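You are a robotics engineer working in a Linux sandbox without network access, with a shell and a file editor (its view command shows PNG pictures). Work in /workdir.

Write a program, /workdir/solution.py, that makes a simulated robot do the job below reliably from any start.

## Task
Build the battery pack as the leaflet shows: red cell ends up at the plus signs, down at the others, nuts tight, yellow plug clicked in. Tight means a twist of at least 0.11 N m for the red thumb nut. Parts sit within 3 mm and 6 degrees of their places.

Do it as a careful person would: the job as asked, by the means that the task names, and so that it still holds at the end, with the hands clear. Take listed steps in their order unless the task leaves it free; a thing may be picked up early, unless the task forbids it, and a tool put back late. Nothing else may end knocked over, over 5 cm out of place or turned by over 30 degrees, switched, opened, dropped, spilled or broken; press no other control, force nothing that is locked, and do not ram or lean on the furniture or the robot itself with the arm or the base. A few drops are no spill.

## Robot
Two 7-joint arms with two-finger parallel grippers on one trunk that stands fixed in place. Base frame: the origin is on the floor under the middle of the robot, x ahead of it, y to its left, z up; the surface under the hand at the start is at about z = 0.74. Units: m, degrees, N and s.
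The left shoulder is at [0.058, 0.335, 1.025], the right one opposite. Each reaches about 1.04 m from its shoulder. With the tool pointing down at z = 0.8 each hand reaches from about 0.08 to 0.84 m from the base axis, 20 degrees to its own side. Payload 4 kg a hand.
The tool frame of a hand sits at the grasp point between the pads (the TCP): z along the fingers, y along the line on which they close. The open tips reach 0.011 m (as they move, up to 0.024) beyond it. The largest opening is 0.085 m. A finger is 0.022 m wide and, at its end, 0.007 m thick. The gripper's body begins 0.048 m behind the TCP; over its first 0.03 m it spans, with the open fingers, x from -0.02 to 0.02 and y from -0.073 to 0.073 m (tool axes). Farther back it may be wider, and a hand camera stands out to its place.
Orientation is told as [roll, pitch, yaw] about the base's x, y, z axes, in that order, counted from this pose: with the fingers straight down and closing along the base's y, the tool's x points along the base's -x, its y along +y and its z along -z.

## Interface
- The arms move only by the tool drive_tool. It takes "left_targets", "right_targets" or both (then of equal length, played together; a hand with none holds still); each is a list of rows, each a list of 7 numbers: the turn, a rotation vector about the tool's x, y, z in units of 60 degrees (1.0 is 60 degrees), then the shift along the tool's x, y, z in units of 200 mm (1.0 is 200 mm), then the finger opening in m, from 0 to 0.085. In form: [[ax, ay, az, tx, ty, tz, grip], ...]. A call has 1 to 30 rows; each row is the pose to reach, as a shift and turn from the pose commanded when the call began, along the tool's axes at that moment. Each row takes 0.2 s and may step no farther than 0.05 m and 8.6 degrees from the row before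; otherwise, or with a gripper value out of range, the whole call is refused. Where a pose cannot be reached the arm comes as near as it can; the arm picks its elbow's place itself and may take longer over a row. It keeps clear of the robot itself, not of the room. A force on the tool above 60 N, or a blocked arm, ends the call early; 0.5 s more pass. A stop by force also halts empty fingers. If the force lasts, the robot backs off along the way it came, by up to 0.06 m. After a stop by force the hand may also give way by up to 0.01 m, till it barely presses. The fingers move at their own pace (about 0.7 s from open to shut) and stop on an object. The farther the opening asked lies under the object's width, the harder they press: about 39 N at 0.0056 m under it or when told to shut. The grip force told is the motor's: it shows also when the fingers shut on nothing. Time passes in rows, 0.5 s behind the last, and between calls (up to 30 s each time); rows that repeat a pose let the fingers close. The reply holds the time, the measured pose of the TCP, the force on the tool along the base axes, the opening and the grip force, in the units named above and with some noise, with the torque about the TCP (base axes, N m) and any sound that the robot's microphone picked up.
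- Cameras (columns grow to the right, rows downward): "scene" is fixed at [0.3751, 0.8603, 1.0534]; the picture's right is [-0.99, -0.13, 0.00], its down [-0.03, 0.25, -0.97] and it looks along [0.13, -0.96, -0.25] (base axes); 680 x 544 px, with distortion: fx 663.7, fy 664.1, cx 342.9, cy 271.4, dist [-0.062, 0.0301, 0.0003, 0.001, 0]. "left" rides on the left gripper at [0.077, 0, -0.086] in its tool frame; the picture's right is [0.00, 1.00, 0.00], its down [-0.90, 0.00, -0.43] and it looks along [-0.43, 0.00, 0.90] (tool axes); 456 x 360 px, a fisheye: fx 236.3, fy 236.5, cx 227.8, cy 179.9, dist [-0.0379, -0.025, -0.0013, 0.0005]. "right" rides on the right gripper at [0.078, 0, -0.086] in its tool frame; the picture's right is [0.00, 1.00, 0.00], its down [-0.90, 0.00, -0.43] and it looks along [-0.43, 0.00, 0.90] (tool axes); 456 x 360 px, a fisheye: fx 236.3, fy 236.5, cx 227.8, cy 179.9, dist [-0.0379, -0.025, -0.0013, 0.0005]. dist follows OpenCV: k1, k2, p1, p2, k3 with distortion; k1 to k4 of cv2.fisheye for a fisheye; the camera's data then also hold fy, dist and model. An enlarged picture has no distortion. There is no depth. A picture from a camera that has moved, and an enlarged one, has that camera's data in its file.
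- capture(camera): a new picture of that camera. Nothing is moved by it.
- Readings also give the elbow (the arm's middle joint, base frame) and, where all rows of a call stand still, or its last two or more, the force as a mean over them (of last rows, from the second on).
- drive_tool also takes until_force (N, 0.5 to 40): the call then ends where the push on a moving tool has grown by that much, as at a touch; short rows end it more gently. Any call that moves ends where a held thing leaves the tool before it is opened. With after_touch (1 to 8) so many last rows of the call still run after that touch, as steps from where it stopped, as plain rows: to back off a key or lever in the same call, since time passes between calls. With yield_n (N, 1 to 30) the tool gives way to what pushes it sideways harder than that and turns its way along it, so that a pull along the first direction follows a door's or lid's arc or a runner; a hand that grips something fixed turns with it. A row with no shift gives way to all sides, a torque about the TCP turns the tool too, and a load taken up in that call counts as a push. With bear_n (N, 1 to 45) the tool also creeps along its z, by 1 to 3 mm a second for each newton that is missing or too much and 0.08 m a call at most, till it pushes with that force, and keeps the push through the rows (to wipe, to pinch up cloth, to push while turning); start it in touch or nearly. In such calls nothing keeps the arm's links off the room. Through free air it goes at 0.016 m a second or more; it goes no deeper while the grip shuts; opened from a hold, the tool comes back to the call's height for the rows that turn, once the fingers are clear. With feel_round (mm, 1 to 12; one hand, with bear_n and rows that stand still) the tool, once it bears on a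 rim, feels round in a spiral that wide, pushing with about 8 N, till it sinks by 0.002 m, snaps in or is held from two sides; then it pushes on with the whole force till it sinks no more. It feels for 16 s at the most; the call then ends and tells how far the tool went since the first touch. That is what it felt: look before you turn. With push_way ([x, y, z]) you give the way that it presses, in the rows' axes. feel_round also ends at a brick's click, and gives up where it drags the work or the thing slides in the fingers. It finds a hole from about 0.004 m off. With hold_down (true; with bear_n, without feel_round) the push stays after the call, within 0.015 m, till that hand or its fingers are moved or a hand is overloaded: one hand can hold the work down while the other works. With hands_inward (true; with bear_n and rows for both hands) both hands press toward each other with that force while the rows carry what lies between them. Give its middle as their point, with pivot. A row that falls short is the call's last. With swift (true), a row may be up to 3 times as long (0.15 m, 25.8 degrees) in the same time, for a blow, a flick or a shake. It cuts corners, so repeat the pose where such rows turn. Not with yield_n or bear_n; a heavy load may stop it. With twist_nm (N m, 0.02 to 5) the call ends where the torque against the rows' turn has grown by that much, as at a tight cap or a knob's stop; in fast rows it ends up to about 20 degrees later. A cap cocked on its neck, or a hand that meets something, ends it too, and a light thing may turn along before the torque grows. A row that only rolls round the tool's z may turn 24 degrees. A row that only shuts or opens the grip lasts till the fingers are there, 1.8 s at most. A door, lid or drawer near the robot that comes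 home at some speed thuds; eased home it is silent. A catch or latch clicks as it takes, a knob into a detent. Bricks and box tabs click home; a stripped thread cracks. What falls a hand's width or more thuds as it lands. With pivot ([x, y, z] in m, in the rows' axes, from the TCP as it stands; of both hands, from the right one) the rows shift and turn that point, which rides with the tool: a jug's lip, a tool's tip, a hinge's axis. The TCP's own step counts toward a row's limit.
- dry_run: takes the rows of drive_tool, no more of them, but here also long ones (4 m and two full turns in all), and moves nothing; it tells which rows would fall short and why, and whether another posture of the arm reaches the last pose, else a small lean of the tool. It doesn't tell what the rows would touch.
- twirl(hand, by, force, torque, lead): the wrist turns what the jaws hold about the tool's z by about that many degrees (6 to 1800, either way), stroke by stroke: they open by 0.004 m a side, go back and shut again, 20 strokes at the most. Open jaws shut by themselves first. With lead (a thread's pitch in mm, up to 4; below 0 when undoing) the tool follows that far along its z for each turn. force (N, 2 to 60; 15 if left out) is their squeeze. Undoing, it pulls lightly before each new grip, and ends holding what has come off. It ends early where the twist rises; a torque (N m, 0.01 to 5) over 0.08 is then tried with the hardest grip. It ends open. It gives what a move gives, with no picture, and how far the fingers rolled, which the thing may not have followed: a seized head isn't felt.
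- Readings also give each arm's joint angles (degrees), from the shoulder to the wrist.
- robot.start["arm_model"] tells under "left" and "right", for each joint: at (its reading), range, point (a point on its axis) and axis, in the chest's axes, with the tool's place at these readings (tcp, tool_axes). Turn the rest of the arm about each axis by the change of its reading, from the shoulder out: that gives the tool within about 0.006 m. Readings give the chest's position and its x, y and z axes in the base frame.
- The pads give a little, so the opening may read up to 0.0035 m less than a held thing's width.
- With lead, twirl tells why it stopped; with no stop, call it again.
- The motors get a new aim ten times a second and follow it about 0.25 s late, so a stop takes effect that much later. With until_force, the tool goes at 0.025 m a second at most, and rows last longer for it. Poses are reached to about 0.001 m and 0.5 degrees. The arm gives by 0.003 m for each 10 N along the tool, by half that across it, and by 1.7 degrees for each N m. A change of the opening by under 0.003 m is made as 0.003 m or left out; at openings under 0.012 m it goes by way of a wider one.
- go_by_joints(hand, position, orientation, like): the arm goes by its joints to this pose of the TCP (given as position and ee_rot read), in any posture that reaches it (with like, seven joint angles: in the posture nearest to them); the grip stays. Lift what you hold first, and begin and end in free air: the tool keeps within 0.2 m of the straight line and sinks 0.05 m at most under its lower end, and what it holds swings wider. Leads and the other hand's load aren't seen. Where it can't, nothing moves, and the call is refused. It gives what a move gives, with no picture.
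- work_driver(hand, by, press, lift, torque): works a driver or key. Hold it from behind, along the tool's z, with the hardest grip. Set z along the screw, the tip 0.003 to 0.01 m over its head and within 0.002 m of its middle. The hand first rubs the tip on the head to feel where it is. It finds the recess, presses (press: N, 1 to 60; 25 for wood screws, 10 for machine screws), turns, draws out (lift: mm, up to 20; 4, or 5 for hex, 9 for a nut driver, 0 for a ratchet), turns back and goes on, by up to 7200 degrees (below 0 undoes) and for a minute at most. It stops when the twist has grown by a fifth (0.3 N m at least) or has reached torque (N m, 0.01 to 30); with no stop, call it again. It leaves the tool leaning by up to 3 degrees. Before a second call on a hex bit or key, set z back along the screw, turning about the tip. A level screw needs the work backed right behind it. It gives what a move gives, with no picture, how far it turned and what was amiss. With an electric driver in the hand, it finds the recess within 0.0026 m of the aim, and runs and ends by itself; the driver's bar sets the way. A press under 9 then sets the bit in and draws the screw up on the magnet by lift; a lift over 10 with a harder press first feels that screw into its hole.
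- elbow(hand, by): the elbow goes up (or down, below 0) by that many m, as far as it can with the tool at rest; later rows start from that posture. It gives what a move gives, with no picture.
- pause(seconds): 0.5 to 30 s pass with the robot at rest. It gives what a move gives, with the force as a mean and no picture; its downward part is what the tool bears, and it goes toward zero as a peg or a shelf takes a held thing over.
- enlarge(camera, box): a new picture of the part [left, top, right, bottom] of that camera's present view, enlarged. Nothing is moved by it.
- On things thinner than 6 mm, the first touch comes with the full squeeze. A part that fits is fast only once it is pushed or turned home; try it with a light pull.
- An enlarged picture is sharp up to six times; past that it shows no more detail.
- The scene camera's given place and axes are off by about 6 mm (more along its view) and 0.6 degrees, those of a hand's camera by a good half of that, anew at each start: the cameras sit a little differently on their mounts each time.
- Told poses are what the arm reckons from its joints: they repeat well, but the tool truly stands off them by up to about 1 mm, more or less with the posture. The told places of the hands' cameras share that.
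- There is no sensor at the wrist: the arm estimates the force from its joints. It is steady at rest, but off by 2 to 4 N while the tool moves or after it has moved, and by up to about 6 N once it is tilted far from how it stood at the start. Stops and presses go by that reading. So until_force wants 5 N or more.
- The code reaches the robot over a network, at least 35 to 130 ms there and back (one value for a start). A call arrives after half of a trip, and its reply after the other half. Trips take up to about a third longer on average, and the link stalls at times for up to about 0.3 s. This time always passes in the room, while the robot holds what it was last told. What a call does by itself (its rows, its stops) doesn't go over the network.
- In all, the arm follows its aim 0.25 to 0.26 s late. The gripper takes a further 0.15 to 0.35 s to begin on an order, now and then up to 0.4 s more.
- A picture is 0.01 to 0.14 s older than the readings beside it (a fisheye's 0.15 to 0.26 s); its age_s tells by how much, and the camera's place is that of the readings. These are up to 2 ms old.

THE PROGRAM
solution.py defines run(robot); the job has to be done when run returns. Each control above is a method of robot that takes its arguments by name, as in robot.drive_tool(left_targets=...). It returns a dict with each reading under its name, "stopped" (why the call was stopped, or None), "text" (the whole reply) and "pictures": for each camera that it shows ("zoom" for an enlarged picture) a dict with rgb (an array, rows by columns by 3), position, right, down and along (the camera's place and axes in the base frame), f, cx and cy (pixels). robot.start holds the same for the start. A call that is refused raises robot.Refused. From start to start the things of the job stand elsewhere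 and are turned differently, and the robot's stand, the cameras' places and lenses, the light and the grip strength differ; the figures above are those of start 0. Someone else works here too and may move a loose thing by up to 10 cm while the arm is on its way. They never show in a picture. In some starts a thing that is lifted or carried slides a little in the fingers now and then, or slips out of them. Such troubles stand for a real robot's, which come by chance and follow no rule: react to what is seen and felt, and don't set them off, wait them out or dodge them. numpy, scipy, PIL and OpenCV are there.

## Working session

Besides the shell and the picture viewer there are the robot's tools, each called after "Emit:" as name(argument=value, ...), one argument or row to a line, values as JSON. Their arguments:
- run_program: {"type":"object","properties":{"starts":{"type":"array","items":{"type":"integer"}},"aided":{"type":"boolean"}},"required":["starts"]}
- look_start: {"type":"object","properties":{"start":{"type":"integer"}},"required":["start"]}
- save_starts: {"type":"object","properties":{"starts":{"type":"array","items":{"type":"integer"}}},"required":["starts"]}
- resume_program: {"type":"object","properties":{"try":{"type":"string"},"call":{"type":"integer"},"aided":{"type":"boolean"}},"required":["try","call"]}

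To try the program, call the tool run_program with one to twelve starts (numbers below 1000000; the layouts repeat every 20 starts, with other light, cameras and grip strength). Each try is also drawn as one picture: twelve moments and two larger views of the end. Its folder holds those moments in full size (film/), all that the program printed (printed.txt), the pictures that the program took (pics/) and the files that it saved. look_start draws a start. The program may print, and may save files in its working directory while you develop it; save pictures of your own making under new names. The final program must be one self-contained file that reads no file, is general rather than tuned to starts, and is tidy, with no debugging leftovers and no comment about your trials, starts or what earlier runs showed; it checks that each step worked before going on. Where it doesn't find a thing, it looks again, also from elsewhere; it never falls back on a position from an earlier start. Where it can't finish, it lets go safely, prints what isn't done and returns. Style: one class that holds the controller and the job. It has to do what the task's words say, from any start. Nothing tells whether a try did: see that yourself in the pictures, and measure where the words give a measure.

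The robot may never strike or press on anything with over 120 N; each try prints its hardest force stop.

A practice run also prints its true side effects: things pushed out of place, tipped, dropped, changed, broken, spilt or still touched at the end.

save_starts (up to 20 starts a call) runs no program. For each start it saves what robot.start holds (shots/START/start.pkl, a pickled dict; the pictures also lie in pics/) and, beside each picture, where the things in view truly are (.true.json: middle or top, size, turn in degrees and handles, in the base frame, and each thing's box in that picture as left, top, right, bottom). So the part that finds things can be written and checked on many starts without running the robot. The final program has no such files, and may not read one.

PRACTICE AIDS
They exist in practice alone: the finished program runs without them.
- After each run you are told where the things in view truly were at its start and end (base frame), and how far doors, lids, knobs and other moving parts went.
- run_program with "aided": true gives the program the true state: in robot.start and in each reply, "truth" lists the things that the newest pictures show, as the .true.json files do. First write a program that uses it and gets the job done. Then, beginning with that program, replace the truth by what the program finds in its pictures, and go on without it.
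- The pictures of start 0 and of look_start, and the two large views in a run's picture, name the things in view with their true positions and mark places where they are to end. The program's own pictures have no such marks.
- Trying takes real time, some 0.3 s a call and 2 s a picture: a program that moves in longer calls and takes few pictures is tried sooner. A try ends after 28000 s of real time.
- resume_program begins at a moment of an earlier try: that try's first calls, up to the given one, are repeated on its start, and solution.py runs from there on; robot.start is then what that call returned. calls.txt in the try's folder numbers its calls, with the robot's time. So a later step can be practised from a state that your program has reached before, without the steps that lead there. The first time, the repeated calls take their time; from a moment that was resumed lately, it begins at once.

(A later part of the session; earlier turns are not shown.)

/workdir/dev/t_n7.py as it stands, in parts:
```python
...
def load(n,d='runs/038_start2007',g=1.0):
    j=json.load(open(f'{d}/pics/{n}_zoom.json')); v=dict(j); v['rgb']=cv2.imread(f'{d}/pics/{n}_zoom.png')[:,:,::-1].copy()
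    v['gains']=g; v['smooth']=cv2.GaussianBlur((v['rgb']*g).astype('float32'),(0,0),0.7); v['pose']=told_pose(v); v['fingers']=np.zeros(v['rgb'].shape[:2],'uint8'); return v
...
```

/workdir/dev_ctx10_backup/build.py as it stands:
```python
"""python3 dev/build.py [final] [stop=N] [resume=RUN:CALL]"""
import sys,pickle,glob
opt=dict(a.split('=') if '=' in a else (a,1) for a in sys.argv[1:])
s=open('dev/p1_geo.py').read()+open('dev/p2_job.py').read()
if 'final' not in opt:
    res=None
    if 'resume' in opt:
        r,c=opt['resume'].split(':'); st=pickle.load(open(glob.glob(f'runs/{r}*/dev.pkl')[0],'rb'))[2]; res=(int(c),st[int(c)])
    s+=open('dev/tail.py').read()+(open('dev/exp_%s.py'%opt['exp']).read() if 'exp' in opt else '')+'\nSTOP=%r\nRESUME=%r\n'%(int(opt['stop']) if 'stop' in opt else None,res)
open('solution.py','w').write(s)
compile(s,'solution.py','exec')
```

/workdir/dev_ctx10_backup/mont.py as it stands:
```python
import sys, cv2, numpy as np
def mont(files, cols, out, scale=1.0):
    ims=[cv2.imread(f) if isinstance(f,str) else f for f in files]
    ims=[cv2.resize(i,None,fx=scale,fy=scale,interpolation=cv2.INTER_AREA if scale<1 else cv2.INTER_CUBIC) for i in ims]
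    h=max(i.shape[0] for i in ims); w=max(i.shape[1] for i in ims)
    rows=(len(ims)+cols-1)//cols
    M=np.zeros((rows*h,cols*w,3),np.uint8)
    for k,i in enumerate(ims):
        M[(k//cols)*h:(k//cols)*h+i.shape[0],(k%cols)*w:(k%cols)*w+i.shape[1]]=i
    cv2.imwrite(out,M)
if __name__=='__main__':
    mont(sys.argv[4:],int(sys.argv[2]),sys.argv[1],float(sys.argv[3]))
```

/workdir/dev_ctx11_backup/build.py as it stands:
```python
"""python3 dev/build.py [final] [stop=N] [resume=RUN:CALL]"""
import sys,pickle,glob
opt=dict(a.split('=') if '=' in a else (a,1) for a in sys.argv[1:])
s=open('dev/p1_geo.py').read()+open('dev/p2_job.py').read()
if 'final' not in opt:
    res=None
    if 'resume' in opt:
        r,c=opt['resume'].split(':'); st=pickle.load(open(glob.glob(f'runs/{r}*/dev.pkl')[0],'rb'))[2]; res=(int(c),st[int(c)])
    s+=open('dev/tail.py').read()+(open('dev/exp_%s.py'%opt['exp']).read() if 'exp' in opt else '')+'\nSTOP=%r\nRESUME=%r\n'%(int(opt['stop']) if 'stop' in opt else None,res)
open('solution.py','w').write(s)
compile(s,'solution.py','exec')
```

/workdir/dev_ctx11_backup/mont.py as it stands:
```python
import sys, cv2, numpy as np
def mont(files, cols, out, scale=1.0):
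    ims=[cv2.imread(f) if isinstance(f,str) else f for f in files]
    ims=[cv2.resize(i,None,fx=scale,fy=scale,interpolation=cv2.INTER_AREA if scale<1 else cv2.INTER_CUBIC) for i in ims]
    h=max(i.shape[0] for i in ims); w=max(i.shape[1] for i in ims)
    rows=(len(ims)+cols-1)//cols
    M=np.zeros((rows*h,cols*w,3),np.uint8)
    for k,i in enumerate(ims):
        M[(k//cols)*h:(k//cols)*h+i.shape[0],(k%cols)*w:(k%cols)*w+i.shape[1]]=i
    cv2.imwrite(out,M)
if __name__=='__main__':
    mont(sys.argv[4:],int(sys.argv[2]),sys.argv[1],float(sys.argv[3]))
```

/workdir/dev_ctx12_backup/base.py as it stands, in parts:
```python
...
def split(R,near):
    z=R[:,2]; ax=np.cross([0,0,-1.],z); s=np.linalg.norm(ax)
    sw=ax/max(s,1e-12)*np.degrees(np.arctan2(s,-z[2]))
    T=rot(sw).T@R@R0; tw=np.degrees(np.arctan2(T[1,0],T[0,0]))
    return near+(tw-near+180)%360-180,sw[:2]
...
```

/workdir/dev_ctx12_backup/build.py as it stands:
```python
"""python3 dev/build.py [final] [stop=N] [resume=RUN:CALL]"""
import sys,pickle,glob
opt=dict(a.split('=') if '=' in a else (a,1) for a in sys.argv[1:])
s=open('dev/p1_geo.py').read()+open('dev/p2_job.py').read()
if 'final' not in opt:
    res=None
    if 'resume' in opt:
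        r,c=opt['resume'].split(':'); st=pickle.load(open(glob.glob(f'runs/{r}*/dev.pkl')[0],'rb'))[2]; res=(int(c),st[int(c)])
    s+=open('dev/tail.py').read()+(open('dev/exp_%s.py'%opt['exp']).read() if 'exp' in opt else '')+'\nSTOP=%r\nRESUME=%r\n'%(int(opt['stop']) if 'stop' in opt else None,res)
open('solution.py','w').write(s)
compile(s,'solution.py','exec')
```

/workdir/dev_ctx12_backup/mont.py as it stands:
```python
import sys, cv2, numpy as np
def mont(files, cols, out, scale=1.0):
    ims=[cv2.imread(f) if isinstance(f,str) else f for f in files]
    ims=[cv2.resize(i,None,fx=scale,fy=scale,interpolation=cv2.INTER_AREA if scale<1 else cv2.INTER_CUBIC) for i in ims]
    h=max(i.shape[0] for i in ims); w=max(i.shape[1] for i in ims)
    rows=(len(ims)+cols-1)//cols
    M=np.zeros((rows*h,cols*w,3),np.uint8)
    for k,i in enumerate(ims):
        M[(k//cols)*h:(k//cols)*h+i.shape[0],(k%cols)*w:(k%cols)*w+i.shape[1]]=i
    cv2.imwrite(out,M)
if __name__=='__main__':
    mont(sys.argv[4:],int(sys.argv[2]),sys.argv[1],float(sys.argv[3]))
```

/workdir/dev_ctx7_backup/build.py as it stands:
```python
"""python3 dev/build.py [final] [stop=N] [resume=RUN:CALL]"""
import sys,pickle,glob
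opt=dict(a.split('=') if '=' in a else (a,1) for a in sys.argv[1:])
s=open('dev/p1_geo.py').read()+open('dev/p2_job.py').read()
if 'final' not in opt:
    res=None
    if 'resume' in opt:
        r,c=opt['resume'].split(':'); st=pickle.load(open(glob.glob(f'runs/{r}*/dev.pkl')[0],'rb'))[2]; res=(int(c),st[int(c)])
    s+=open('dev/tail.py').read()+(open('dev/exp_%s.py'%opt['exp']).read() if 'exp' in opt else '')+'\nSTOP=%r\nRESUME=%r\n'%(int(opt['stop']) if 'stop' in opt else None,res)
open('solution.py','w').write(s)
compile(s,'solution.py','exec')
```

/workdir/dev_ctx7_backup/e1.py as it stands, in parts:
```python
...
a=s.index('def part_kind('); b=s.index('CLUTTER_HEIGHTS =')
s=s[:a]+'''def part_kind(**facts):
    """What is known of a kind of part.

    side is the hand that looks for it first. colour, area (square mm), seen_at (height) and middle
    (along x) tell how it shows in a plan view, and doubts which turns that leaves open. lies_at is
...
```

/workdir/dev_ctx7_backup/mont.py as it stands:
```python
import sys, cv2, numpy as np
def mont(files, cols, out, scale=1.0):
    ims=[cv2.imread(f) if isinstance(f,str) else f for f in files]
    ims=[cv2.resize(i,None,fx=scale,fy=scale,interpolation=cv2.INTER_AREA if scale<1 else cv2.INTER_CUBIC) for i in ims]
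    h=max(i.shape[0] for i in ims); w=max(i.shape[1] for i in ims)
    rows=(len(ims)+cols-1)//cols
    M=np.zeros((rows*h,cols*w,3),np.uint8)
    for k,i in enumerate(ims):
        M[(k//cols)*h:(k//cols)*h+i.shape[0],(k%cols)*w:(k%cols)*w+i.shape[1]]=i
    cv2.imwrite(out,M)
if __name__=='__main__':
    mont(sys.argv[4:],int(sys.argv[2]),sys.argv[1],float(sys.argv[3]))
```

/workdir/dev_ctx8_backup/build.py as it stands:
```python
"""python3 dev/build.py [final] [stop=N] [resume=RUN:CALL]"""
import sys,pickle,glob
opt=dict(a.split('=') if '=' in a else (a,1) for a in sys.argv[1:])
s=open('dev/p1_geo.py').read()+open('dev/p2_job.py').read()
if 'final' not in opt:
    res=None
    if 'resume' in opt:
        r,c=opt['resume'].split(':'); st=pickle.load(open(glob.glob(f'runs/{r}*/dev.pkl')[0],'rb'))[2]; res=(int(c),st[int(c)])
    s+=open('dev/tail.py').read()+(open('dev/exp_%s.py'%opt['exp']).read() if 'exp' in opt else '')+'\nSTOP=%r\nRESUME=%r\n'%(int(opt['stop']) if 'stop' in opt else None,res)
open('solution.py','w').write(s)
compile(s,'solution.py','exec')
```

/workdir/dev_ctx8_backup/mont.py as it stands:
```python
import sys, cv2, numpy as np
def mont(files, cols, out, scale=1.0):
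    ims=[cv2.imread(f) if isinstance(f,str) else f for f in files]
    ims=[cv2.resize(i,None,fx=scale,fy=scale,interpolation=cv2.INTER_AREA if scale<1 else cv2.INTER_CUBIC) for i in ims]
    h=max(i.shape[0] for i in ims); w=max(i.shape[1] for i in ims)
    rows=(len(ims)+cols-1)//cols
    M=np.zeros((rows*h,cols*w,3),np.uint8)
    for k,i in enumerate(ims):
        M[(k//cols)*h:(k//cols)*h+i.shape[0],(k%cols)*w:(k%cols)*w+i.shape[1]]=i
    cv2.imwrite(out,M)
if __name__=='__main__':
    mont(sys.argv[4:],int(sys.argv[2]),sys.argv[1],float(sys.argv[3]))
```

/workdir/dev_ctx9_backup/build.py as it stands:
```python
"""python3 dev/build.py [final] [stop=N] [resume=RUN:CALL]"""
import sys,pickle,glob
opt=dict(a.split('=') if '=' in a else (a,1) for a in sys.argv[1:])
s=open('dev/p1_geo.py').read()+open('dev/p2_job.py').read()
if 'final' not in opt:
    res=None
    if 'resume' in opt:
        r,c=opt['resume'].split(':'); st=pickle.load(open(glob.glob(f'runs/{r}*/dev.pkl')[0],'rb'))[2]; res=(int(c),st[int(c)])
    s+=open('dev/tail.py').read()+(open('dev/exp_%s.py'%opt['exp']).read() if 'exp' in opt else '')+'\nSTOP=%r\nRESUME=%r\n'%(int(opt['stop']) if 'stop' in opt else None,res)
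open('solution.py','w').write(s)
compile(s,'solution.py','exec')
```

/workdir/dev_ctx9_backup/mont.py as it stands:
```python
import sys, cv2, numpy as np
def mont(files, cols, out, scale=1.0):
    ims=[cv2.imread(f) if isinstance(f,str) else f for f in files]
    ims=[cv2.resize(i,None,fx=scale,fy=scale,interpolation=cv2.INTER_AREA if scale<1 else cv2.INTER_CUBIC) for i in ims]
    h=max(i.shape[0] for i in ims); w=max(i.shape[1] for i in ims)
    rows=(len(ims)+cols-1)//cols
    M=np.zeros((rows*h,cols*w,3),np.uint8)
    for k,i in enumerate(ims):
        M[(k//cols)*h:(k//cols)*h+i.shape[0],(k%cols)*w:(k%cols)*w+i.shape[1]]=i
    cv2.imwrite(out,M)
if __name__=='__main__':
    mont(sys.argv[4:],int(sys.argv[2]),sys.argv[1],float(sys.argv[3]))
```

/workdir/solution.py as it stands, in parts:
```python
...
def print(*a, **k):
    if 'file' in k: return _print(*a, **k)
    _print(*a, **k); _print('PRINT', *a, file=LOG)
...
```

```bash
cd /workdir && awk '/=== STEP nut/{n++} n==2' runs/041_start2009/log.txt | grep "PICK\|PRINT\|fit pick\|fit examine\|spot\|grip" | cut -c1-190 | head -24
```

```text
   spot nut 237 ['[616.21 107.11 739.93 | 0.0 0.0 80.3]', '[618.69 150.14 739.94 | 0.0 0.0 83.9]', '[622.09 193.42 739.94 | 0.0 0.0 85.3]', '[624.32 236.48 739.94 | 0.0 0.0 86.9]', '[627.57 
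   spot nut 239 ['[619.74 111.87 739.93 | 0.0 0.0 85.8]', '[622.68 157.15 739.94 | 0.0 0.0 87.1]', '[625.62 200.60 739.94 | 0.0 0.0 84.9]']
   fit examine nut [240] x7 q 0.24 [616.03 105.63 745.38 | -22.8 20.9 82.1] d [-6.49 3.24 5.45 | -2.3 28.2 -1.8]
   spot nut 246 ['[619.33 109.23 739.93 | 0.0 0.0 84.4]', '[622.42 154.37 739.94 | 0.0 0.0 87.9]', '[625.49 199.58 739.94 | 0.0 0.0 87.5]', '[628.31 243.52 739.94 | 0.0 0.0 85.2]']
   fit examine nut [247] x7 q 0.21 [622.65 151.79 738.03 | 8.3 -4.2 86.2] d [-2.57 -0.33 -1.91 | 2.8 -8.0 -1.6]
252 t655 travel<free_spot<relay<fetch l 22 [640.9 -13.3 983.3] [-2.8, -4.8, 0.1] F [0.5, 0.5, 1.3] T [0.14, 0.33, -0.03] o85.2 J(25 53 -20 36 16 86 143) 
PICK nut [613.04 155.58 760.71 | 70.9 69.1 65.2] left cost 109.8 [-0.50 19.82 9.98 | -52.7 51.4 80.0]
   fit pick nut [256] x7 q 0.32 [631.19 153.55 777.97 | 70.1 58.9 65.4] d [-1.54 17.78 17.69 | -6.5 -6.0 2.2]
   fit pick nut [256] x7 q 0.19 [612.34 155.47 760.71 | 70.7 69.4 65.6] d [-0.15 -0.03 -0.70 | -0.0 0.5 -0.0]
PRINT Trouble: the nut is no longer where it was.
   spot nut 258 ['[616.88 107.73 739.93 | 0.0 0.0 84.9]', '[619.98 150.75 739.94 | 0.0 0.0 86.9]', '[622.63 194.66 739.94 | 0.0 0.0 84.4]', '[625.39 237.63 739.94 | 0.0 0.0 87.6]', '[628.52 
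   spot nut 260 ['[618.35 111.94 739.93 | 0.0 0.0 86.2]', '[621.17 157.37 739.94 | 0.0 0.0 87.4]', '[624.55 201.49 739.94 | 0.0 0.0 86.1]']
   fit examine nut [261] x7 q 0.22 [618.31 111.93 736.32 | -36.4 28.5 79.6] d [-0.02 0.04 -3.61 | -6.5 41.9 -2.3]
   spot nut 267 ['[617.97 109.19 739.93 | 0.0 0.0 85.6]', '[621.10 154.50 739.94 | 0.0 0.0 87.9]', '[624.23 199.68 739.94 | 0.0 0.0 87.6]', '[627.11 244.61 739.94 | 0.0 0.0 86.5]', '[825.23 
   fit examine nut [268] x7 q 0.20 [621.09 151.45 739.14 | -2.9 -14.3 83.3] d [-3.05 -0.10 -0.79 | -11.0 -7.5 -4.2]
   spot nut 274 ['[617.67 106.14 739.93 | 0.0 0.0 84.0]', '[620.36 151.33 739.94 | 0.0 0.0 84.8]', '[623.51 196.07 739.94 | 0.0 0.0 89.2]', '[626.51 240.38 739.94 | 0.0 0.0 86.8]', '[629.54 
   fit examine nut [275] x7 q 0.22 [623.40 188.29 745.19 | -30.5 22.8 85.7] d [-7.78 0.01 5.25 | -5.2 34.1 -0.6]
   spot nut 281 ['[620.23 148.55 739.94 | 0.0 0.0 85.2]', '[623.51 193.08 739.94 | 0.0 0.0 83.9]', '[626.15 238.03 739.94 | 0.0 0.0 86.4]', '[629.39 282.30 739.94 | 0.0 0.0 89.5]', '[632.15 
   fit examine nut [282] x7 q 0.19 [622.37 232.56 742.40 | -16.5 17.0 85.7] d [-5.69 3.43 2.46 | -0.3 21.5 0.3]
   spot nut 288 ['[623.17 189.99 739.94 | 0.0 0.0 84.4]', '[625.79 235.05 739.94 | 0.0 0.0 85.1]', '[628.88 280.14 739.94 | 0.0 0.0 88.7]', '[631.98 324.06 739.95 | 0.0 0.0 88.0]', '[825.08 
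   fit examine nut [289] x7 q 0.21 [624.86 274.03 743.12 | -15.9 17.8 87.7] d [-6.20 3.88 3.18 | 1.0 21.5 0.1]
   spot nut 295 ['[625.64 232.11 739.94 | 0.0 0.0 84.7]', '[628.84 276.69 739.94 | 0.0 0.0 85.8]', '[631.61 321.61 739.95 | 0.0 0.0 86.4]', '[825.24 341.29 739.93 | 0.0 0.0 16.1]']
   fit examine nut [296] x7 q 0.22 [630.78 318.68 738.66 | 12.4 2.5 83.8] d [-2.98 0.65 -1.29 | 9.8 -6.1 -2.3]
   spot nut 302 ['[615.38 275.42 739.94 | 0.0 0.0 61.9]', '[618.23 320.22 739.95 | 0.0 -0.0 118.1]', '[825.08 341.47 739.93 | 0.0 0.0 -20.2]']
```

```bash
cd /workdir && python3 dev/build.py final && awk 'length>120' solution.py; python3 - <<'E'
import ast,re,collections
s=open('solution.py').read(); t=ast.parse(s)
names=[n.name for n in ast.walk(t) if isinstance(n,(ast.FunctionDef,ast.ClassDef))]+[n.id for n in ast.walk(t) if isinstance(n,ast.Name) and isinstance(n.ctx,ast.Store)]+[a.asname or a.name for n in ast.walk(t) if isinstance(n,(ast.Import,ast.ImportFrom)) for a in n.names]
print([n for n in set(names) if len(re.findall(r'\b'+n+r'\b',s))<2])
for f in ast.walk(t):
    if isinstance(f,ast.FunctionDef):
        st={n.id for n in ast.walk(f) if isinstance(n,ast.Name) and isinstance(n.ctx,ast.Store)}|{a.arg for a in f.args.args}; ld={n.id for n in ast.walk(f) if isinstance(n,ast.Name) and isinstance(n.ctx,ast.Load)}
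        if st-ld-{'_','self'}: print(f.name,st-ld)
E
grep -n "open(\|truth\|pickle" solution.py; cp solution.py dev/final_042.py; rm -rf dev_ctx12_backup; cp -r dev dev_ctx12_backup
```

```text
['run', '__init__']
```

Emit:
run_program(
  starts=[3012,3013,3014,3015,3016,3017,3018,3019,3006,3007,3008,3009],
)

```text
start 3012: the program ran to its end; ended at 1442 s after 606 calls; force stops 0; side effects: none; picture: runs/042_start3012/film.png
truly, at the start (base frame, m): green cell middle [0.533, 0.295, 0.759], turned -85.0 degrees; green cell middle [0.536, 0.253, 0.759], turned -85.0 degrees; green cell middle [0.54, 0.212, 0.759], turned -85.0 degrees; green cell middle [0.544, 0.17, 0.759], turned -85.0 degrees; green cell middle [0.548, 0.128, 0.759], turned -85.0 degrees; green cell middle [0.552, 0.086, 0.759], turned -85.0 degrees; grey cell frame middle [0.597, -0.304, 0.747], turned 100.0 degrees; copper link middle [0.781, -0.265, 0.748], turned 142.0 degrees; copper link middle [0.746, 0.025, 0.748], turned 29.0 degrees; copper link middle [0.708, -0.326, 0.748], turned 73.0 degrees; blue pack cover middle [0.832, -0.456, 0.747], turned -159.0 degrees; red thumb nut middle [0.692, 0.259, 0.746], turned 65.0 degrees; red thumb nut middle [0.609, 0.262, 0.746], turned -63.0 degrees; yellow arming plug middle [0.74, 0.139, 0.746], turned 137.0 degrees; cell board middle [0.542, 0.191, 0.745], turned -85.0 degrees; cell holder middle [0.681, -0.045, 0.784], turned -85.0 degrees
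truly, at the end (base frame, m): green cell middle [0.687, -0.099, 0.771], turned 6.0 degrees; green cell middle [0.681, -0.046, 0.771], turned 6.0 degrees; green cell middle [0.677, 0.005, 0.771], turned 3.0 degrees; green cell middle [0.684, -0.073, 0.771], turned -174.0 degrees; green cell middle [0.679, -0.021, 0.771], turned -175.0 degrees; green cell middle [0.674, 0.031, 0.771], turned -172.0 degrees; grey cell frame middle [0.68, -0.034, 0.791], turned 95.0 degrees; blue pack cover middle [0.68, -0.034, 0.805], turned -85.0 degrees; red thumb nut middle [0.672, 0.058, 0.818], turned 72.0 degrees; red thumb nut middle [0.689, -0.125, 0.818], turned 114.0 degrees; yellow arming plug middle [0.691, -0.149, 0.77], turned -84.0 degrees; folded yellow club t-shirt middle [0.48, 0.616, 0.771], turned -83.0 degrees; folded yellow club t-shirt middle [0.483, 0.62, 0.75], turned -86.0 degrees; cell board middle [0.542, 0.191, 0.745], turned -85.0 degrees
The pack is built.

start 3013: the program ran to its end; ended at 1329 s after 579 calls; force stops 0; side effects: none; picture: runs/042_start3013/film.png
truly, at the start (base frame, m): green cell middle [0.394, 0.327, 0.759], turned -99.0 degrees; green cell middle [0.388, 0.286, 0.759], turned -99.0 degrees; green cell middle [0.381, 0.245, 0.759], turned -99.0 degrees; green cell middle [0.375, 0.203, 0.759], turned -99.0 degrees; green cell middle [0.368, 0.162, 0.759], turned -99.0 degrees; green cell middle [0.362, 0.12, 0.759], turned -99.0 degrees; grey cell frame middle [0.372, -0.238, 0.747], turned -92.0 degrees; copper link middle [0.355, -0.419, 0.748], turned -104.0 degrees; copper link middle [0.679, -0.395, 0.748], turned 121.0 degrees; copper link middle [0.599, -0.37, 0.748], turned -4.0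 degrees; blue pack cover middle [0.434, -0.335, 0.747], turned -88.0 degrees; red thumb nut middle [0.486, 0.253, 0.746], turned 38.0 degrees; red thumb nut middle [0.552, 0.206, 0.746], turned -61.0 degrees; yellow arming plug middle [0.577, 0.122, 0.746], turned -59.0 degrees; cell holder middle [0.49, -0.069, 0.784], turned -92.0 degrees; plug rest middle [0.506, 0.153, 0.746], turned -92.0 degrees
truly, at the end (base frame, m): green cell middle [0.489, -0.122, 0.771], turned 0.0 degrees; green cell middle [0.49, -0.07, 0.771], turned -2.0 degrees; green cell middle [0.491, -0.018, 0.771], turned -1.0 degrees; green cell middle [0.489, -0.096, 0.771], turned -180.0 degrees; green cell middle [0.491, -0.044, 0.771], turned 180.0 degrees; green cell middle [0.492, 0.008, 0.771], turned 180.0 degrees; grey cell frame middle [0.49, -0.057, 0.791], turned -92.0 degrees; blue pack cover middle [0.49, -0.057, 0.805], turned -92.0 degrees; red thumb nut middle [0.488, -0.149, 0.818], turned 67.0 degrees; red thumb nut middle [0.493, 0.035, 0.818], turned -31.0 degrees; yellow arming plug middle [0.487, -0.173, 0.77], turned -91.0 degrees; folded yellow club t-shirt middle [0.37, 0.612, 0.771], turned -90.0 degrees; folded yellow club t-shirt middle [0.373, 0.616, 0.75], turned -93.0 degrees; cell board middle [0.378, 0.224, 0.745], turned -99.0 degrees; plug rest middle [0.506, 0.153, 0.746], turned -92.0 degrees; red coil spring middle [0.42, -0.805, 0.769], turned -92.0 degrees
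The pack is built.

start 3014: the program ran to its end; ended at 1399 s after 595 calls; force stops 0; side effects: none; picture: runs/042_start3014/film.png
truly, at the start (base frame, m): green cell middle [0.562, 0.259, 0.759], turned -92.0 degrees; green cell middle [0.561, 0.217, 0.759], turned -92.0 degrees; green cell middle [0.559, 0.175, 0.759], turned -92.0 degrees; green cell middle [0.557, 0.133, 0.759], turned -92.0 degrees; green cell middle [0.556, 0.091, 0.759], turned -92.0 degrees; green cell middle [0.554, 0.049, 0.759], turned -92.0 degrees; grey cell frame middle [0.458, -0.303, 0.747], turned -92.0 degrees; copper link middle [0.492, -0.064, 0.748], turned 24.0 degrees; copper link middle [0.726, -0.178, 0.748], turned 51.0 degrees; copper link middle [0.53, -0.249, 0.748], turned 61.0 degrees; blue pack cover middle [0.679, -0.337, 0.747], turned 69.0 degrees; red thumb nut middle [0.751, 0.271, 0.746], turned 71.0 degrees; red thumb nut middle [0.757, 0.176, 0.746], turned 61.0 degrees; yellow arming plug middle [0.741, 0.096, 0.746], turned -60.0 degrees; cell holder middle [0.64, -0.092, 0.784], turned -96.0 degrees; cell board middle [0.558, 0.154, 0.745], turned -92.0 degrees
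truly, at the end (base frame, m): green cell middle [0.635, -0.145, 0.771], turned -5.0 degrees; green cell middle [0.64, -0.093, 0.771], turned -4.0 degrees; green cell middle [0.646, -0.041, 0.771], turned -5.0 degrees; green cell middle [0.638, -0.119, 0.771], turned 175.0 degrees; green cell middle [0.644, -0.067, 0.771], turned 174.0 degrees; green cell middle [0.649, -0.016, 0.771], turned 175.0 degrees; grey cell frame middle [0.642, -0.08, 0.791], turned -96.0 degrees; blue pack cover middle [0.642, -0.08, 0.805], turned 84.0 degrees; red thumb nut middle [0.632, -0.171, 0.818], turned -149.0 degrees; red thumb nut middle [0.652, 0.012, 0.818], turned 67.0 degrees; yellow arming plug middle [0.629, -0.195, 0.77], turned -96.0 degrees; folded yellow club t-shirt middle [0.576, 0.596, 0.771], turned -95.0 degrees; cell board middle [0.558, 0.154, 0.745], turned -92.0 degrees; damper middle [0.353, -0.816, 0.8], turned -96.0 degrees; damper middle [0.417, -0.823, 0.8], turned -96.0 degrees
The pack is built.

start 3015: the program ran to its end; ended at 1364 s after 601 calls; force stops 0; side effects: none; picture: runs/042_start3015/film.png
truly, at the start (base frame, m): green cell middle [0.402, 0.263, 0.759], turned -100.0 degrees; green cell middle [0.395, 0.222, 0.759], turned -100.0 degrees; green cell middle [0.388, 0.181, 0.759], turned -100.0 degrees; green cell middle [0.381, 0.139, 0.759], turned -100.0 degrees; green cell middle [0.374, 0.098, 0.759], turned -100.0 degrees; green cell middle [0.367, 0.056, 0.759], turned -100.0 degrees; grey cell frame middle [0.365, -0.09, 0.747], turned -67.0 degrees; copper link middle [0.568, -0.133, 0.748], turned -111.0 degrees; copper link middle [0.618, -0.408, 0.748], turned 6.0 degrees; copper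 link middle [0.404, -0.231, 0.748], turned -38.0 degrees; blue pack cover middle [0.459, -0.392, 0.747], turned -99.0 degrees; red thumb nut middle [0.534, 0.282, 0.746], turned 171.0 degrees; red thumb nut middle [0.57, 0.22, 0.746], turned -120.0 degrees; yellow arming plug middle [0.583, 0.12, 0.746], turned 95.0 degrees; plug rest middle [0.518, 0.166, 0.746], turned -93.0 degrees; cell holder middle [0.497, -0.055, 0.784], turned -93.0 degrees
truly, at the end (base frame, m): green cell middle [0.494, -0.109, 0.771], turned -2.0 degrees; green cell middle [0.497, -0.057, 0.771], turned 0.0 degrees; green cell middle [0.5, -0.005, 0.771], turned 0.0 degrees; green cell middle [0.495, -0.083, 0.771], turned 178.0 degrees; green cell middle [0.498, -0.031, 0.771], turned 177.0 degrees; green cell middle [0.501, 0.021, 0.771], turned 178.0 degrees; grey cell frame middle [0.497, -0.044, 0.791], turned -93.0 degrees; blue pack cover middle [0.497, -0.044, 0.805], turned -93.0 degrees; red thumb nut middle [0.492, -0.136, 0.818], turned 152.0 degrees; red thumb nut middle [0.502, 0.048, 0.818], turned -100.0 degrees; yellow arming plug middle [0.491, -0.16, 0.77], turned -93.0 degrees; folded yellow club t-shirt middle [0.394, 0.628, 0.771], turned -92.0 degrees; cell board middle [0.385, 0.16, 0.745], turned -100.0 degrees; plug rest middle [0.518, 0.166, 0.746], turned -93.0 degrees; red coil spring middle [0.409, -0.79, 0.769], turned -93.0 degrees; damper middle [0.315, -0.798, 0.8], turned -93.0 degrees
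Trouble: the cell slipped out of the left hand.
The pack is built.

start 3016: the program ran to its end; ended at 1315 s after 574 calls; force stops 0; side effects: none; picture: runs/042_start3016/film.png
truly, at the start (base frame, m): green cell middle [0.432, 0.25, 0.759], turned -97.0 degrees; green cell middle [0.427, 0.209, 0.759], turned -97.0 degrees; green cell middle [0.422, 0.167, 0.759], turned -97.0 degrees; green cell middle [0.417, 0.125, 0.759], turned -97.0 degrees; green cell middle [0.413, 0.083, 0.759], turned -97.0 degrees; green cell middle [0.408, 0.042, 0.759], turned -97.0 degrees; grey cell frame middle [0.398, -0.275, 0.747], turned -79.0 degrees; copper link middle [0.451, -0.135, 0.748], turned -34.0 degrees; copper link middle [0.628, -0.039, 0.748], turned 142.0 degrees; copper link middle [0.522, -0.275, 0.748], turned 102.0 degrees; blue pack cover middle [0.661, -0.389, 0.747], turned -139.0 degrees; red thumb nut middle [0.659, 0.375, 0.746], turned 143.0 degrees; red thumb nut middle [0.638, 0.175, 0.746], turned 85.0 degrees; yellow arming plug middle [0.648, 0.094, 0.746], turned -131.0 degrees; cell board middle [0.42, 0.146, 0.745], turned -97.0 degrees; cell holder middle [0.537, -0.073, 0.784], turned -92.0 degrees
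truly, at the end (base frame, m): green cell middle [0.536, -0.126, 0.771], turned -2.0 degrees; green cell middle [0.537, -0.074, 0.771], turned -2.0 degrees; green cell middle [0.539, -0.022, 0.771], turned -2.0 degrees; green cell middle [0.537, -0.1, 0.771], turned 177.0 degrees; green cell middle [0.538, -0.048, 0.771], turned 177.0 degrees; green cell middle [0.54, 0.004, 0.771], turned 177.0 degrees; grey cell frame middle [0.538, -0.061, 0.791], turned -92.0 degrees; blue pack cover middle [0.538, -0.061, 0.805], turned -92.0 degrees; red thumb nut middle [0.534, -0.153, 0.818], turned 125.0 degrees; red thumb nut middle [0.542, 0.031, 0.818], turned 97.0 degrees; yellow arming plug middle [0.533, -0.177, 0.77], turned -92.0 degrees; folded yellow club t-shirt middle [0.426, 0.609, 0.771], turned -91.0 degrees; folded yellow club t-shirt middle [0.429, 0.613, 0.75], turned -94.0 degrees; cell board middle [0.42, 0.146, 0.745], turned -97.0 degrees; plug rest middle [0.556, 0.149, 0.746], turned -92.0 degrees; damper middle [0.364, -0.818, 0.8], turned -92.0 degrees
Trouble: the right hand met something on its way to the frame.
The pack is built.

start 3017: the program ran to its end; ended at 1413 s after 626 calls; force stops 0; side effects: none; picture: runs/042_start3017/film.png
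truly, at the start (base frame, m): green cell middle [0.525, 0.29, 0.759], turned -96.0 degrees; green cell middle [0.52, 0.248, 0.759], turned -96.0 degrees; green cell middle [0.515, 0.206, 0.759], turned -96.0 degrees; green cell middle [0.51, 0.164, 0.759], turned -96.0 degrees; green cell middle [0.506, 0.123, 0.759], turned -96.0 degrees; green cell middle [0.501, 0.081, 0.759], turned -96.0 degrees; grey cell frame middle [0.524, -0.451, 0.747], turned 93.0 degrees; copper link middle [0.458, -0.12, 0.748], turned -180.0 degrees; copper link middle [0.426, -0.282, 0.748], turned 96.0 degrees; copper link middle [0.423, -0.176, 0.748], turned 85.0 degrees; blue pack cover middle [0.687, -0.421, 0.747], turned 179.0 degrees; red thumb nut middle [0.713, 0.343, 0.746], turned 104.0 degrees; red thumb nut middle [0.639, 0.255, 0.746], turned 116.0 degrees; yellow arming plug middle [0.593, 0.088, 0.746], turned 89.0 degrees; cell holder middle [0.585, -0.096, 0.784], turned -92.0 degrees; cell board middle [0.513, 0.185, 0.745], turned -96.0 degrees
truly, at the end (base frame, m): green cell middle [0.583, -0.149, 0.771], turned -1.0 degrees; green cell middle [0.585, -0.097, 0.771], turned -2.0 degrees; green cell middle [0.588, -0.045, 0.771], turned -2.0 degrees; green cell middle [0.585, -0.124, 0.771], turned 177.0 degrees; green cell middle [0.587, -0.071, 0.771], turned 177.0 degrees; green cell middle [0.589, -0.019, 0.771], turned -180.0 degrees; grey cell frame middle [0.586, -0.085, 0.791], turned 87.0 degrees; blue pack cover middle [0.586, -0.085, 0.805], turned -93.0 degrees; red thumb nut middle [0.582, -0.176, 0.818], turned -80.0 degrees; red thumb nut middle [0.59, 0.008, 0.818], turned 134.0 degrees; yellow arming plug middle [0.581, -0.2, 0.77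], turned -92.0 degrees; folded yellow club t-shirt middle [0.474, 0.586, 0.771], turned -91.0 degrees; cell board middle [0.513, 0.185, 0.745], turned -96.0 degrees
The pack is built.

start 3018: the program ran to its end; ended at 1420 s after 606 calls; force stops 0; side effects: none; picture: runs/042_start3018/film.png
truly, at the start (base frame, m): green cell middle [0.46, 0.268, 0.759], turned -100.0 degrees; green cell middle [0.453, 0.226, 0.759], turned -100.0 degrees; green cell middle [0.446, 0.185, 0.759], turned -100.0 degrees; green cell middle [0.438, 0.144, 0.759], turned -100.0 degrees; green cell middle [0.431, 0.102, 0.759], turned -100.0 degrees; green cell middle [0.424, 0.061, 0.759], turned -100.0 degrees; grey cell frame middle [0.379, -0.211, 0.747], turned -78.0 degrees; copper link middle [0.635, -0.408, 0.748], turned 45.0 degrees; copper link middle [0.393, -0.074, 0.748], turned -14.0 degrees; copper link middle [0.646, -0.283, 0.748], turned 92.0 degrees; blue pack cover middle [0.486, -0.283, 0.747], turned 86.0 degrees; red thumb nut middle [0.553, 0.426, 0.746], turned 17.0 degrees; red thumb nut middle [0.703, 0.231, 0.746], turned 9.0 degrees; yellow arming plug middle [0.616, 0.165, 0.746], turned -137.0 degrees; plug rest middle [0.553, 0.194, 0.746], turned -96.0 degrees; cell board middle [0.442, 0.164, 0.745], turned -100.0 degrees
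truly, at the end (base frame, m): green cell middle [0.522, -0.028, 0.771], turned -6.0 degrees; green cell middle [0.527, 0.024, 0.771], turned -3.0 degrees; green cell middle [0.519, -0.054, 0.771], turned 173.0 degrees; green cell middle [0.525, -0.002, 0.771], turned 173.0 degrees; green cell middle [0.53, 0.05, 0.771], turned 174.0 degrees; green cell middle [0.517, -0.079, 0.771], turned -4.0 degrees; grey cell frame middle [0.523, -0.015, 0.791], turned -96.0 degrees; blue pack cover middle [0.523, -0.014, 0.805], turned 84.0 degrees; red thumb nut middle [0.514, -0.106, 0.818], turned -74.0 degrees; red thumb nut middle [0.532, 0.077, 0.818], turned -167.0 degrees; yellow arming plug middle [0.512, -0.13, 0.77], turned -95.0 degrees; folded yellow club t-shirt middle [0.45, 0.661, 0.771], turned -94.0 degrees; cell board middle [0.442, 0.165, 0.745], turned -100.0 degrees; plug rest middle [0.553, 0.194, 0.746], turned -96.0 degrees; red coil spring middle [0.4, -0.756, 0.769], turned -96.0 degrees; damper middle [0.306, -0.76, 0.8], turned -96.0 degrees
The pack is built.

start 3019: the program ran to its end; ended at 1356 s after 568 calls; force stops 0; side effects: none; picture: runs/042_start3019/film.png
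truly, at the start (base frame, m): green cell middle [0.433, 0.319, 0.759], turned -88.0 degrees; green cell middle [0.434, 0.277, 0.759], turned -88.0 degrees; green cell middle [0.436, 0.235, 0.759], turned -88.0 degrees; green cell middle [0.437, 0.194, 0.759], turned -88.0 degrees; green cell middle [0.438, 0.152, 0.759], turned -88.0 degrees; green cell middle [0.44, 0.11, 0.759], turned -88.0 degrees; grey cell frame middle [0.471, -0.267, 0.747], turned -79.0 degrees; copper link middle [0.672, -0.386, 0.748], turned -112.0 degrees; copper link middle [0.676, -0.08, 0.748], turned -45.0 degrees; copper link middle [0.64, -0.242, 0.748], turned -71.0 degrees; blue pack cover middle [0.578, -0.241, 0.747], turned -90.0 degrees; red thumb nut middle [0.527, 0.428, 0.746], turned 172.0 degrees; red thumb nut middle [0.521, 0.356, 0.746], turned -17.0 degrees; yellow arming plug middle [0.646, 0.184, 0.746], turned 31.0 degrees; cell board middle [0.436, 0.215, 0.745], turned -88.0 degrees; plug rest middle [0.562, 0.231, 0.746], turned -83.0 degrees
truly, at the end (base frame, m): green cell middle [0.579, 0.008, 0.771], turned 7.0 degrees; green cell middle [0.573, 0.06, 0.771], turned 8.0 degrees; green cell middle [0.582, -0.018, 0.771], turned -173.0 degrees; green cell middle [0.576, 0.034, 0.771], turned -174.0 degrees; green cell middle [0.57, 0.086, 0.771], turned -173.0 degrees; green cell middle [0.585, -0.043, 0.771], turned 8.0 degrees; grey cell frame middle [0.577, 0.021, 0.791], turned -84.0 degrees; blue pack cover middle [0.577, 0.022, 0.805], turned -84.0 degrees; red thumb nut middle [0.587, -0.07, 0.818], turned -3.0 degrees; red thumb nut middle [0.566, 0.113, 0.818], turned 16.0 degrees; yellow arming plug middle [0.59, -0.094, 0.77], turned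 -84.0 degrees; folded yellow club t-shirt middle [0.363, 0.666, 0.771], turned -82.0 degrees; cell board middle [0.436, 0.215, 0.745], turned -88.0 degrees; folded yellow club t-shirt middle [0.366, 0.671, 0.75], turned -85.0 degrees; plug rest middle [0.562, 0.231, 0.746], turned -83.0 degrees; damper middle [0.458, -0.761, 0.8], turned -83.0 degrees
The pack is built.

start 3006: the program ran to its end; ended at 1341 s after 572 calls; force stops 0; side effects: none; picture: runs/042_start3006/film.png
truly, at the start (base frame, m): green cell middle [0.397, 0.406, 0.759], turned -75.0 degrees; green cell middle [0.408, 0.365, 0.759], turned -75.0 degrees; green cell middle [0.42, 0.325, 0.759], turned -75.0 degrees; green cell middle [0.431, 0.284, 0.759], turned -75.0 degrees; green cell middle [0.442, 0.244, 0.759], turned -75.0 degrees; green cell middle [0.453, 0.203, 0.759], turned -75.0 degrees; grey cell frame middle [0.502, -0.113, 0.747], turned 119.0 degrees; copper link middle [0.801, -0.197, 0.748], turned 37.0 degrees; copper link middle [0.674, -0.064, 0.748], turned -74.0 degrees; copper link middle [0.693, -0.264, 0.748], turned 100.0 degrees; blue pack cover middle [0.576, -0.322, 0.747], turned 114.0 degrees; red thumb nut middle [0.537, 0.501, 0.746], turned 23.0 degrees; red thumb nut middle [0.626, 0.267, 0.746], turned -8.0 degrees; yellow arming plug middle [0.624, 0.316, 0.746], turned -36.0 degrees; cell holder middle [0.584, 0.05, 0.784], turned -84.0 degrees; cell board middle [0.425, 0.304, 0.745], turned -75.0 degrees
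truly, at the end (base frame, m): green cell middle [0.576, 0.127, 0.771], turned -178.0 degrees; grey cell frame middle [0.583, 0.062, 0.791], turned 96.0 degrees; blue pack cover middle [0.583, 0.062, 0.805], turned -84.0 degrees; yellow arming plug middle [0.596, -0.053, 0.77], turned -83.0 degrees; cell board middle [0.425, 0.305, 0.745], turned -75.0 degrees; plug rest middle [0.569, 0.271, 0.746], turned -84.0 degrees; folded yellow club t-shirt middle [0.372, 0.708, 0.771], turned -82.0 degrees; damper middle [0.46, -0.719, 0.8], turned -84.0 degrees; folded yellow club t-shirt middle [0.375, 0.712, 0.75], turned -85.0 degrees; damper middle [0.524, -0.712, 0.8], turned -84.0 degrees; red coil spring middle [0.615, -0.689, 0.769], turned -84.0 degrees; bleeding block middle [0.496, -0.748, 0.749], turned -84.0 degrees; damper middle [0.467, -0.783, 0.8], turned -84.0 degrees; damper middle [0.531, -0.776, 0.8], turned -84.0 degrees
The pack is built.

start 3007: the program ran to its end; ended at 1347 s after 581 calls; force stops 0; side effects: none; picture: runs/042_start3007/film.png
truly, at the start (base frame, m): green cell middle [0.45, 0.366, 0.759], turned -98.0 degrees; green cell middle [0.445, 0.324, 0.759], turned -98.0 degrees; green cell middle [0.439, 0.283, 0.759], turned -98.0 degrees; green cell middle [0.433, 0.241, 0.759], turned -98.0 degrees; green cell middle [0.427, 0.2, 0.759], turned -98.0 degrees; green cell middle [0.422, 0.158, 0.759], turned -98.0 degrees; grey cell frame middle [0.464, -0.315, 0.747], turned 97.0 degrees; copper link middle [0.463, -0.093, 0.748], turned -112.0 degrees; copper link middle [0.654, 0.067, 0.748], turned -37.0 degrees; copper link middle [0.545, -0.286, 0.748], turned -4.0 degrees; blue pack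 cover middle [0.652, -0.27, 0.747], turned -110.0 degrees; red thumb nut middle [0.622, 0.397, 0.746], turned 54.0 degrees; red thumb nut middle [0.59, 0.308, 0.746], turned 143.0 degrees; yellow arming plug middle [0.611, 0.157, 0.746], turned -41.0 degrees; cell holder middle [0.579, -0.021, 0.784], turned -84.0 degrees; cell board middle [0.436, 0.262, 0.745], turned -98.0 degrees
truly, at the end (base frame, m): green cell middle [0.585, -0.074, 0.771], turned 7.0 degrees; green cell middle [0.579, -0.022, 0.771], turned 7.0 degrees; green cell middle [0.574, 0.03, 0.771], turned 7.0 degrees; green cell middle [0.582, -0.048, 0.771], turned -173.0 degrees; green cell middle [0.577, 0.004, 0.771], turned -176.0 degrees; green cell middle [0.571, 0.055, 0.771], turned -174.0 degrees; grey cell frame middle [0.578, -0.009, 0.791], turned 96.0 degrees; blue pack cover middle [0.578, -0.009, 0.805], turned -84.0 degrees; red thumb nut middle [0.588, -0.1, 0.818], turned 13.0 degrees; red thumb nut middle [0.568, 0.083, 0.818], turned 168.0 degrees; yellow arming plug middle [0.591, -0.124, 0.77], turned -84.0 degrees; folded yellow club t-shirt middle [0.368, 0.637, 0.771], turned -82.0 degrees; cell board middle [0.436, 0.262, 0.745], turned -98.0 degrees; folded yellow club t-shirt middle [0.37, 0.642, 0.75], turned -85.0 degrees; plug rest middle [0.565, 0.201, 0.746], turned -84.0 degrees; damper middle [0.455, -0.79, 0.8], turned -84.0 degrees
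The pack is built.

start 3008: the program ran to its end; ended at 1409 s after 612 calls; force stops 0; side effects: none; picture: runs/042_start3008/film.png
truly, at the start (base frame, m): green cell middle [0.448, 0.28, 0.759], turned -101.0 degrees; green cell middle [0.44, 0.239, 0.759], turned -101.0 degrees; green cell middle [0.431, 0.198, 0.759], turned -101.0 degrees; green cell middle [0.423, 0.156, 0.759], turned -101.0 degrees; green cell middle [0.415, 0.115, 0.759], turned -101.0 degrees; green cell middle [0.407, 0.074, 0.759], turned -101.0 degrees; grey cell frame middle [0.424, -0.113, 0.747], turned -105.0 degrees; copper link middle [0.429, -0.272, 0.748], turned 4.0 degrees; copper link middle [0.606, -0.396, 0.748], turned 53.0 degrees; copper link middle [0.628, -0.083, 0.748], turned 22.0 degrees; blue pack cover middle [0.423, -0.433, 0.747], turned -130.0 degrees; red thumb nut middle [0.668, 0.279, 0.746], turned 16.0 degrees; red thumb nut middle [0.535, 0.2, 0.746], turned -68.0 degrees; yellow arming plug middle [0.515, 0.14, 0.746], turned 114.0 degrees; cell holder middle [0.543, -0.086, 0.784], turned -94.0 degrees; cell board middle [0.427, 0.177, 0.745], turned -101.0 degrees
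truly, at the end (base frame, m): green cell middle [0.54, -0.139, 0.771], turned -19.0 degrees; green cell middle [0.544, -0.087, 0.771], turned -7.0 degrees; green cell middle [0.546, -0.036, 0.771], turned 11.0 degrees; green cell middle [0.542, -0.113, 0.771], turned 166.0 degrees; green cell middle [0.545, -0.062, 0.771], turned -178.0 degrees; green cell middle [0.548, -0.01, 0.771], turned -167.0 degrees; grey cell frame middle [0.544, -0.075, 0.791], turned -94.0 degrees; blue pack cover middle [0.544, -0.075, 0.805], turned -94.0 degrees; red thumb nut middle [0.538, -0.167, 0.818], turned 170.0 degrees; red thumb nut middle [0.55, 0.017, 0.818], turned -65.0 degrees; yellow arming plug middle [0.536, -0.191, 0.77], turned -93.0 degrees; folded yellow club t-shirt middle [0.451, 0.599, 0.771], turned -93.0 degrees; folded yellow club t-shirt middle [0.454, 0.602, 0.75], turned -95.0 degrees; cell board middle [0.427, 0.177, 0.745], turned -101.0 degrees; plug rest middle [0.568, 0.134, 0.746], turned -94.0 degrees
Trouble: the plug is no longer where it was.
The pack is built.

start 3009: the program ran to its end; ended at 1485 s after 606 calls; force stops 0; side effects: none; picture: runs/042_start3009/film.png
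truly, at the start (base frame, m): green cell middle [0.616, 0.32, 0.759], turned -94.0 degrees; green cell middle [0.614, 0.278, 0.759], turned -94.0 degrees; green cell middle [0.611, 0.236, 0.759], turned -94.0 degrees; green cell middle [0.608, 0.194, 0.759], turned -94.0 degrees; green cell middle [0.606, 0.152, 0.759], turned -94.0 degrees; green cell middle [0.603, 0.111, 0.759], turned -94.0 degrees; grey cell frame middle [0.529, -0.321, 0.747], turned -97.0 degrees; copper link middle [0.754, -0.235, 0.748], turned -133.0 degrees; copper link middle [0.548, -0.179, 0.748], turned 67.0 degrees; copper link middle [0.739, -0.325, 0.748], turned -139.0 degrees; blue pack cover middle [0.662, -0.302, 0.747], turned -102.0 degrees; red thumb nut middle [0.824, 0.341, 0.746], turned 122.0 degrees; red thumb nut middle [0.71, 0.244, 0.746], turned 119.0 degrees; yellow arming plug middle [0.803, 0.136, 0.746], turned -37.0 degrees; cell board middle [0.61, 0.215, 0.745], turned -94.0 degrees; plug rest middle [0.75, 0.173, 0.746], turned -97.0 degrees
truly, at the end (base frame, m): green cell middle [0.707, -0.098, 0.771], turned -9.0 degrees; green cell middle [0.713, -0.046, 0.771], turned -7.0 degrees; green cell middle [0.72, 0.005, 0.771], turned -7.0 degrees; green cell middle [0.71, -0.072, 0.771], turned 172.0 degrees; green cell middle [0.716, -0.02, 0.771], turned 173.0 degrees; green cell middle [0.723, 0.031, 0.771], turned 172.0 degrees; grey cell frame middle [0.715, -0.033, 0.791], turned -97.0 degrees; blue pack cover middle [0.715, -0.033, 0.805], turned -97.0 degrees; red thumb nut middle [0.704, -0.125, 0.818], turned -167.0 degrees; red thumb nut middle [0.726, 0.058, 0.818], turned 136.0 degrees; yellow arming plug middle [0.701, -0.148, 0.77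], turned -97.0 degrees; damper middle [0.416, -0.766, 0.8], turned -97.0 degrees; cell board middle [0.61, 0.216, 0.745], turned -94.0 degrees; damper middle [0.48, -0.774, 0.8], turned -97.0 degrees
The pack is built.
```

```bash
cd /workdir && export OMP_NUM_THREADS=1 && cat > dev/t_m.py <<'E'
import sys,json,glob; sys.path.insert(0,'dev')
from mont import mont
import cv2, numpy as np
d,hx,hy=sys.argv[1],float(sys.argv[2]),float(sys.argv[3])
F=sorted(glob.glob(d+'/pics/*_zoom.png'),key=lambda x:int(x.split('/')[-1].split('_')[0])); ims=[]
for f in F[22:]:
    j=json.load(open(f.replace('png','json'))); p,a=np.array(j['position']),np.array(j['along']); q=p+a*(0.8-p[2])/a[2]
    if abs(q[0]-hx)<0.04 and abs(q[1]-hy)<0.135 and a[2]>-0.99:
        im=cv2.imread(f); im=(255*(im/255.)**0.75).astype('uint8'); cv2.putText(im,f.split('/')[-1][:3],(4,30),0,1,(0,255,255),2); ims.append(im)
print(len(ims)); mont(ims,6,'dev/m.png',0.5)
E
python3 dev/t_m.py runs/042_start3006 0.583 0.062
```

```text
33
```

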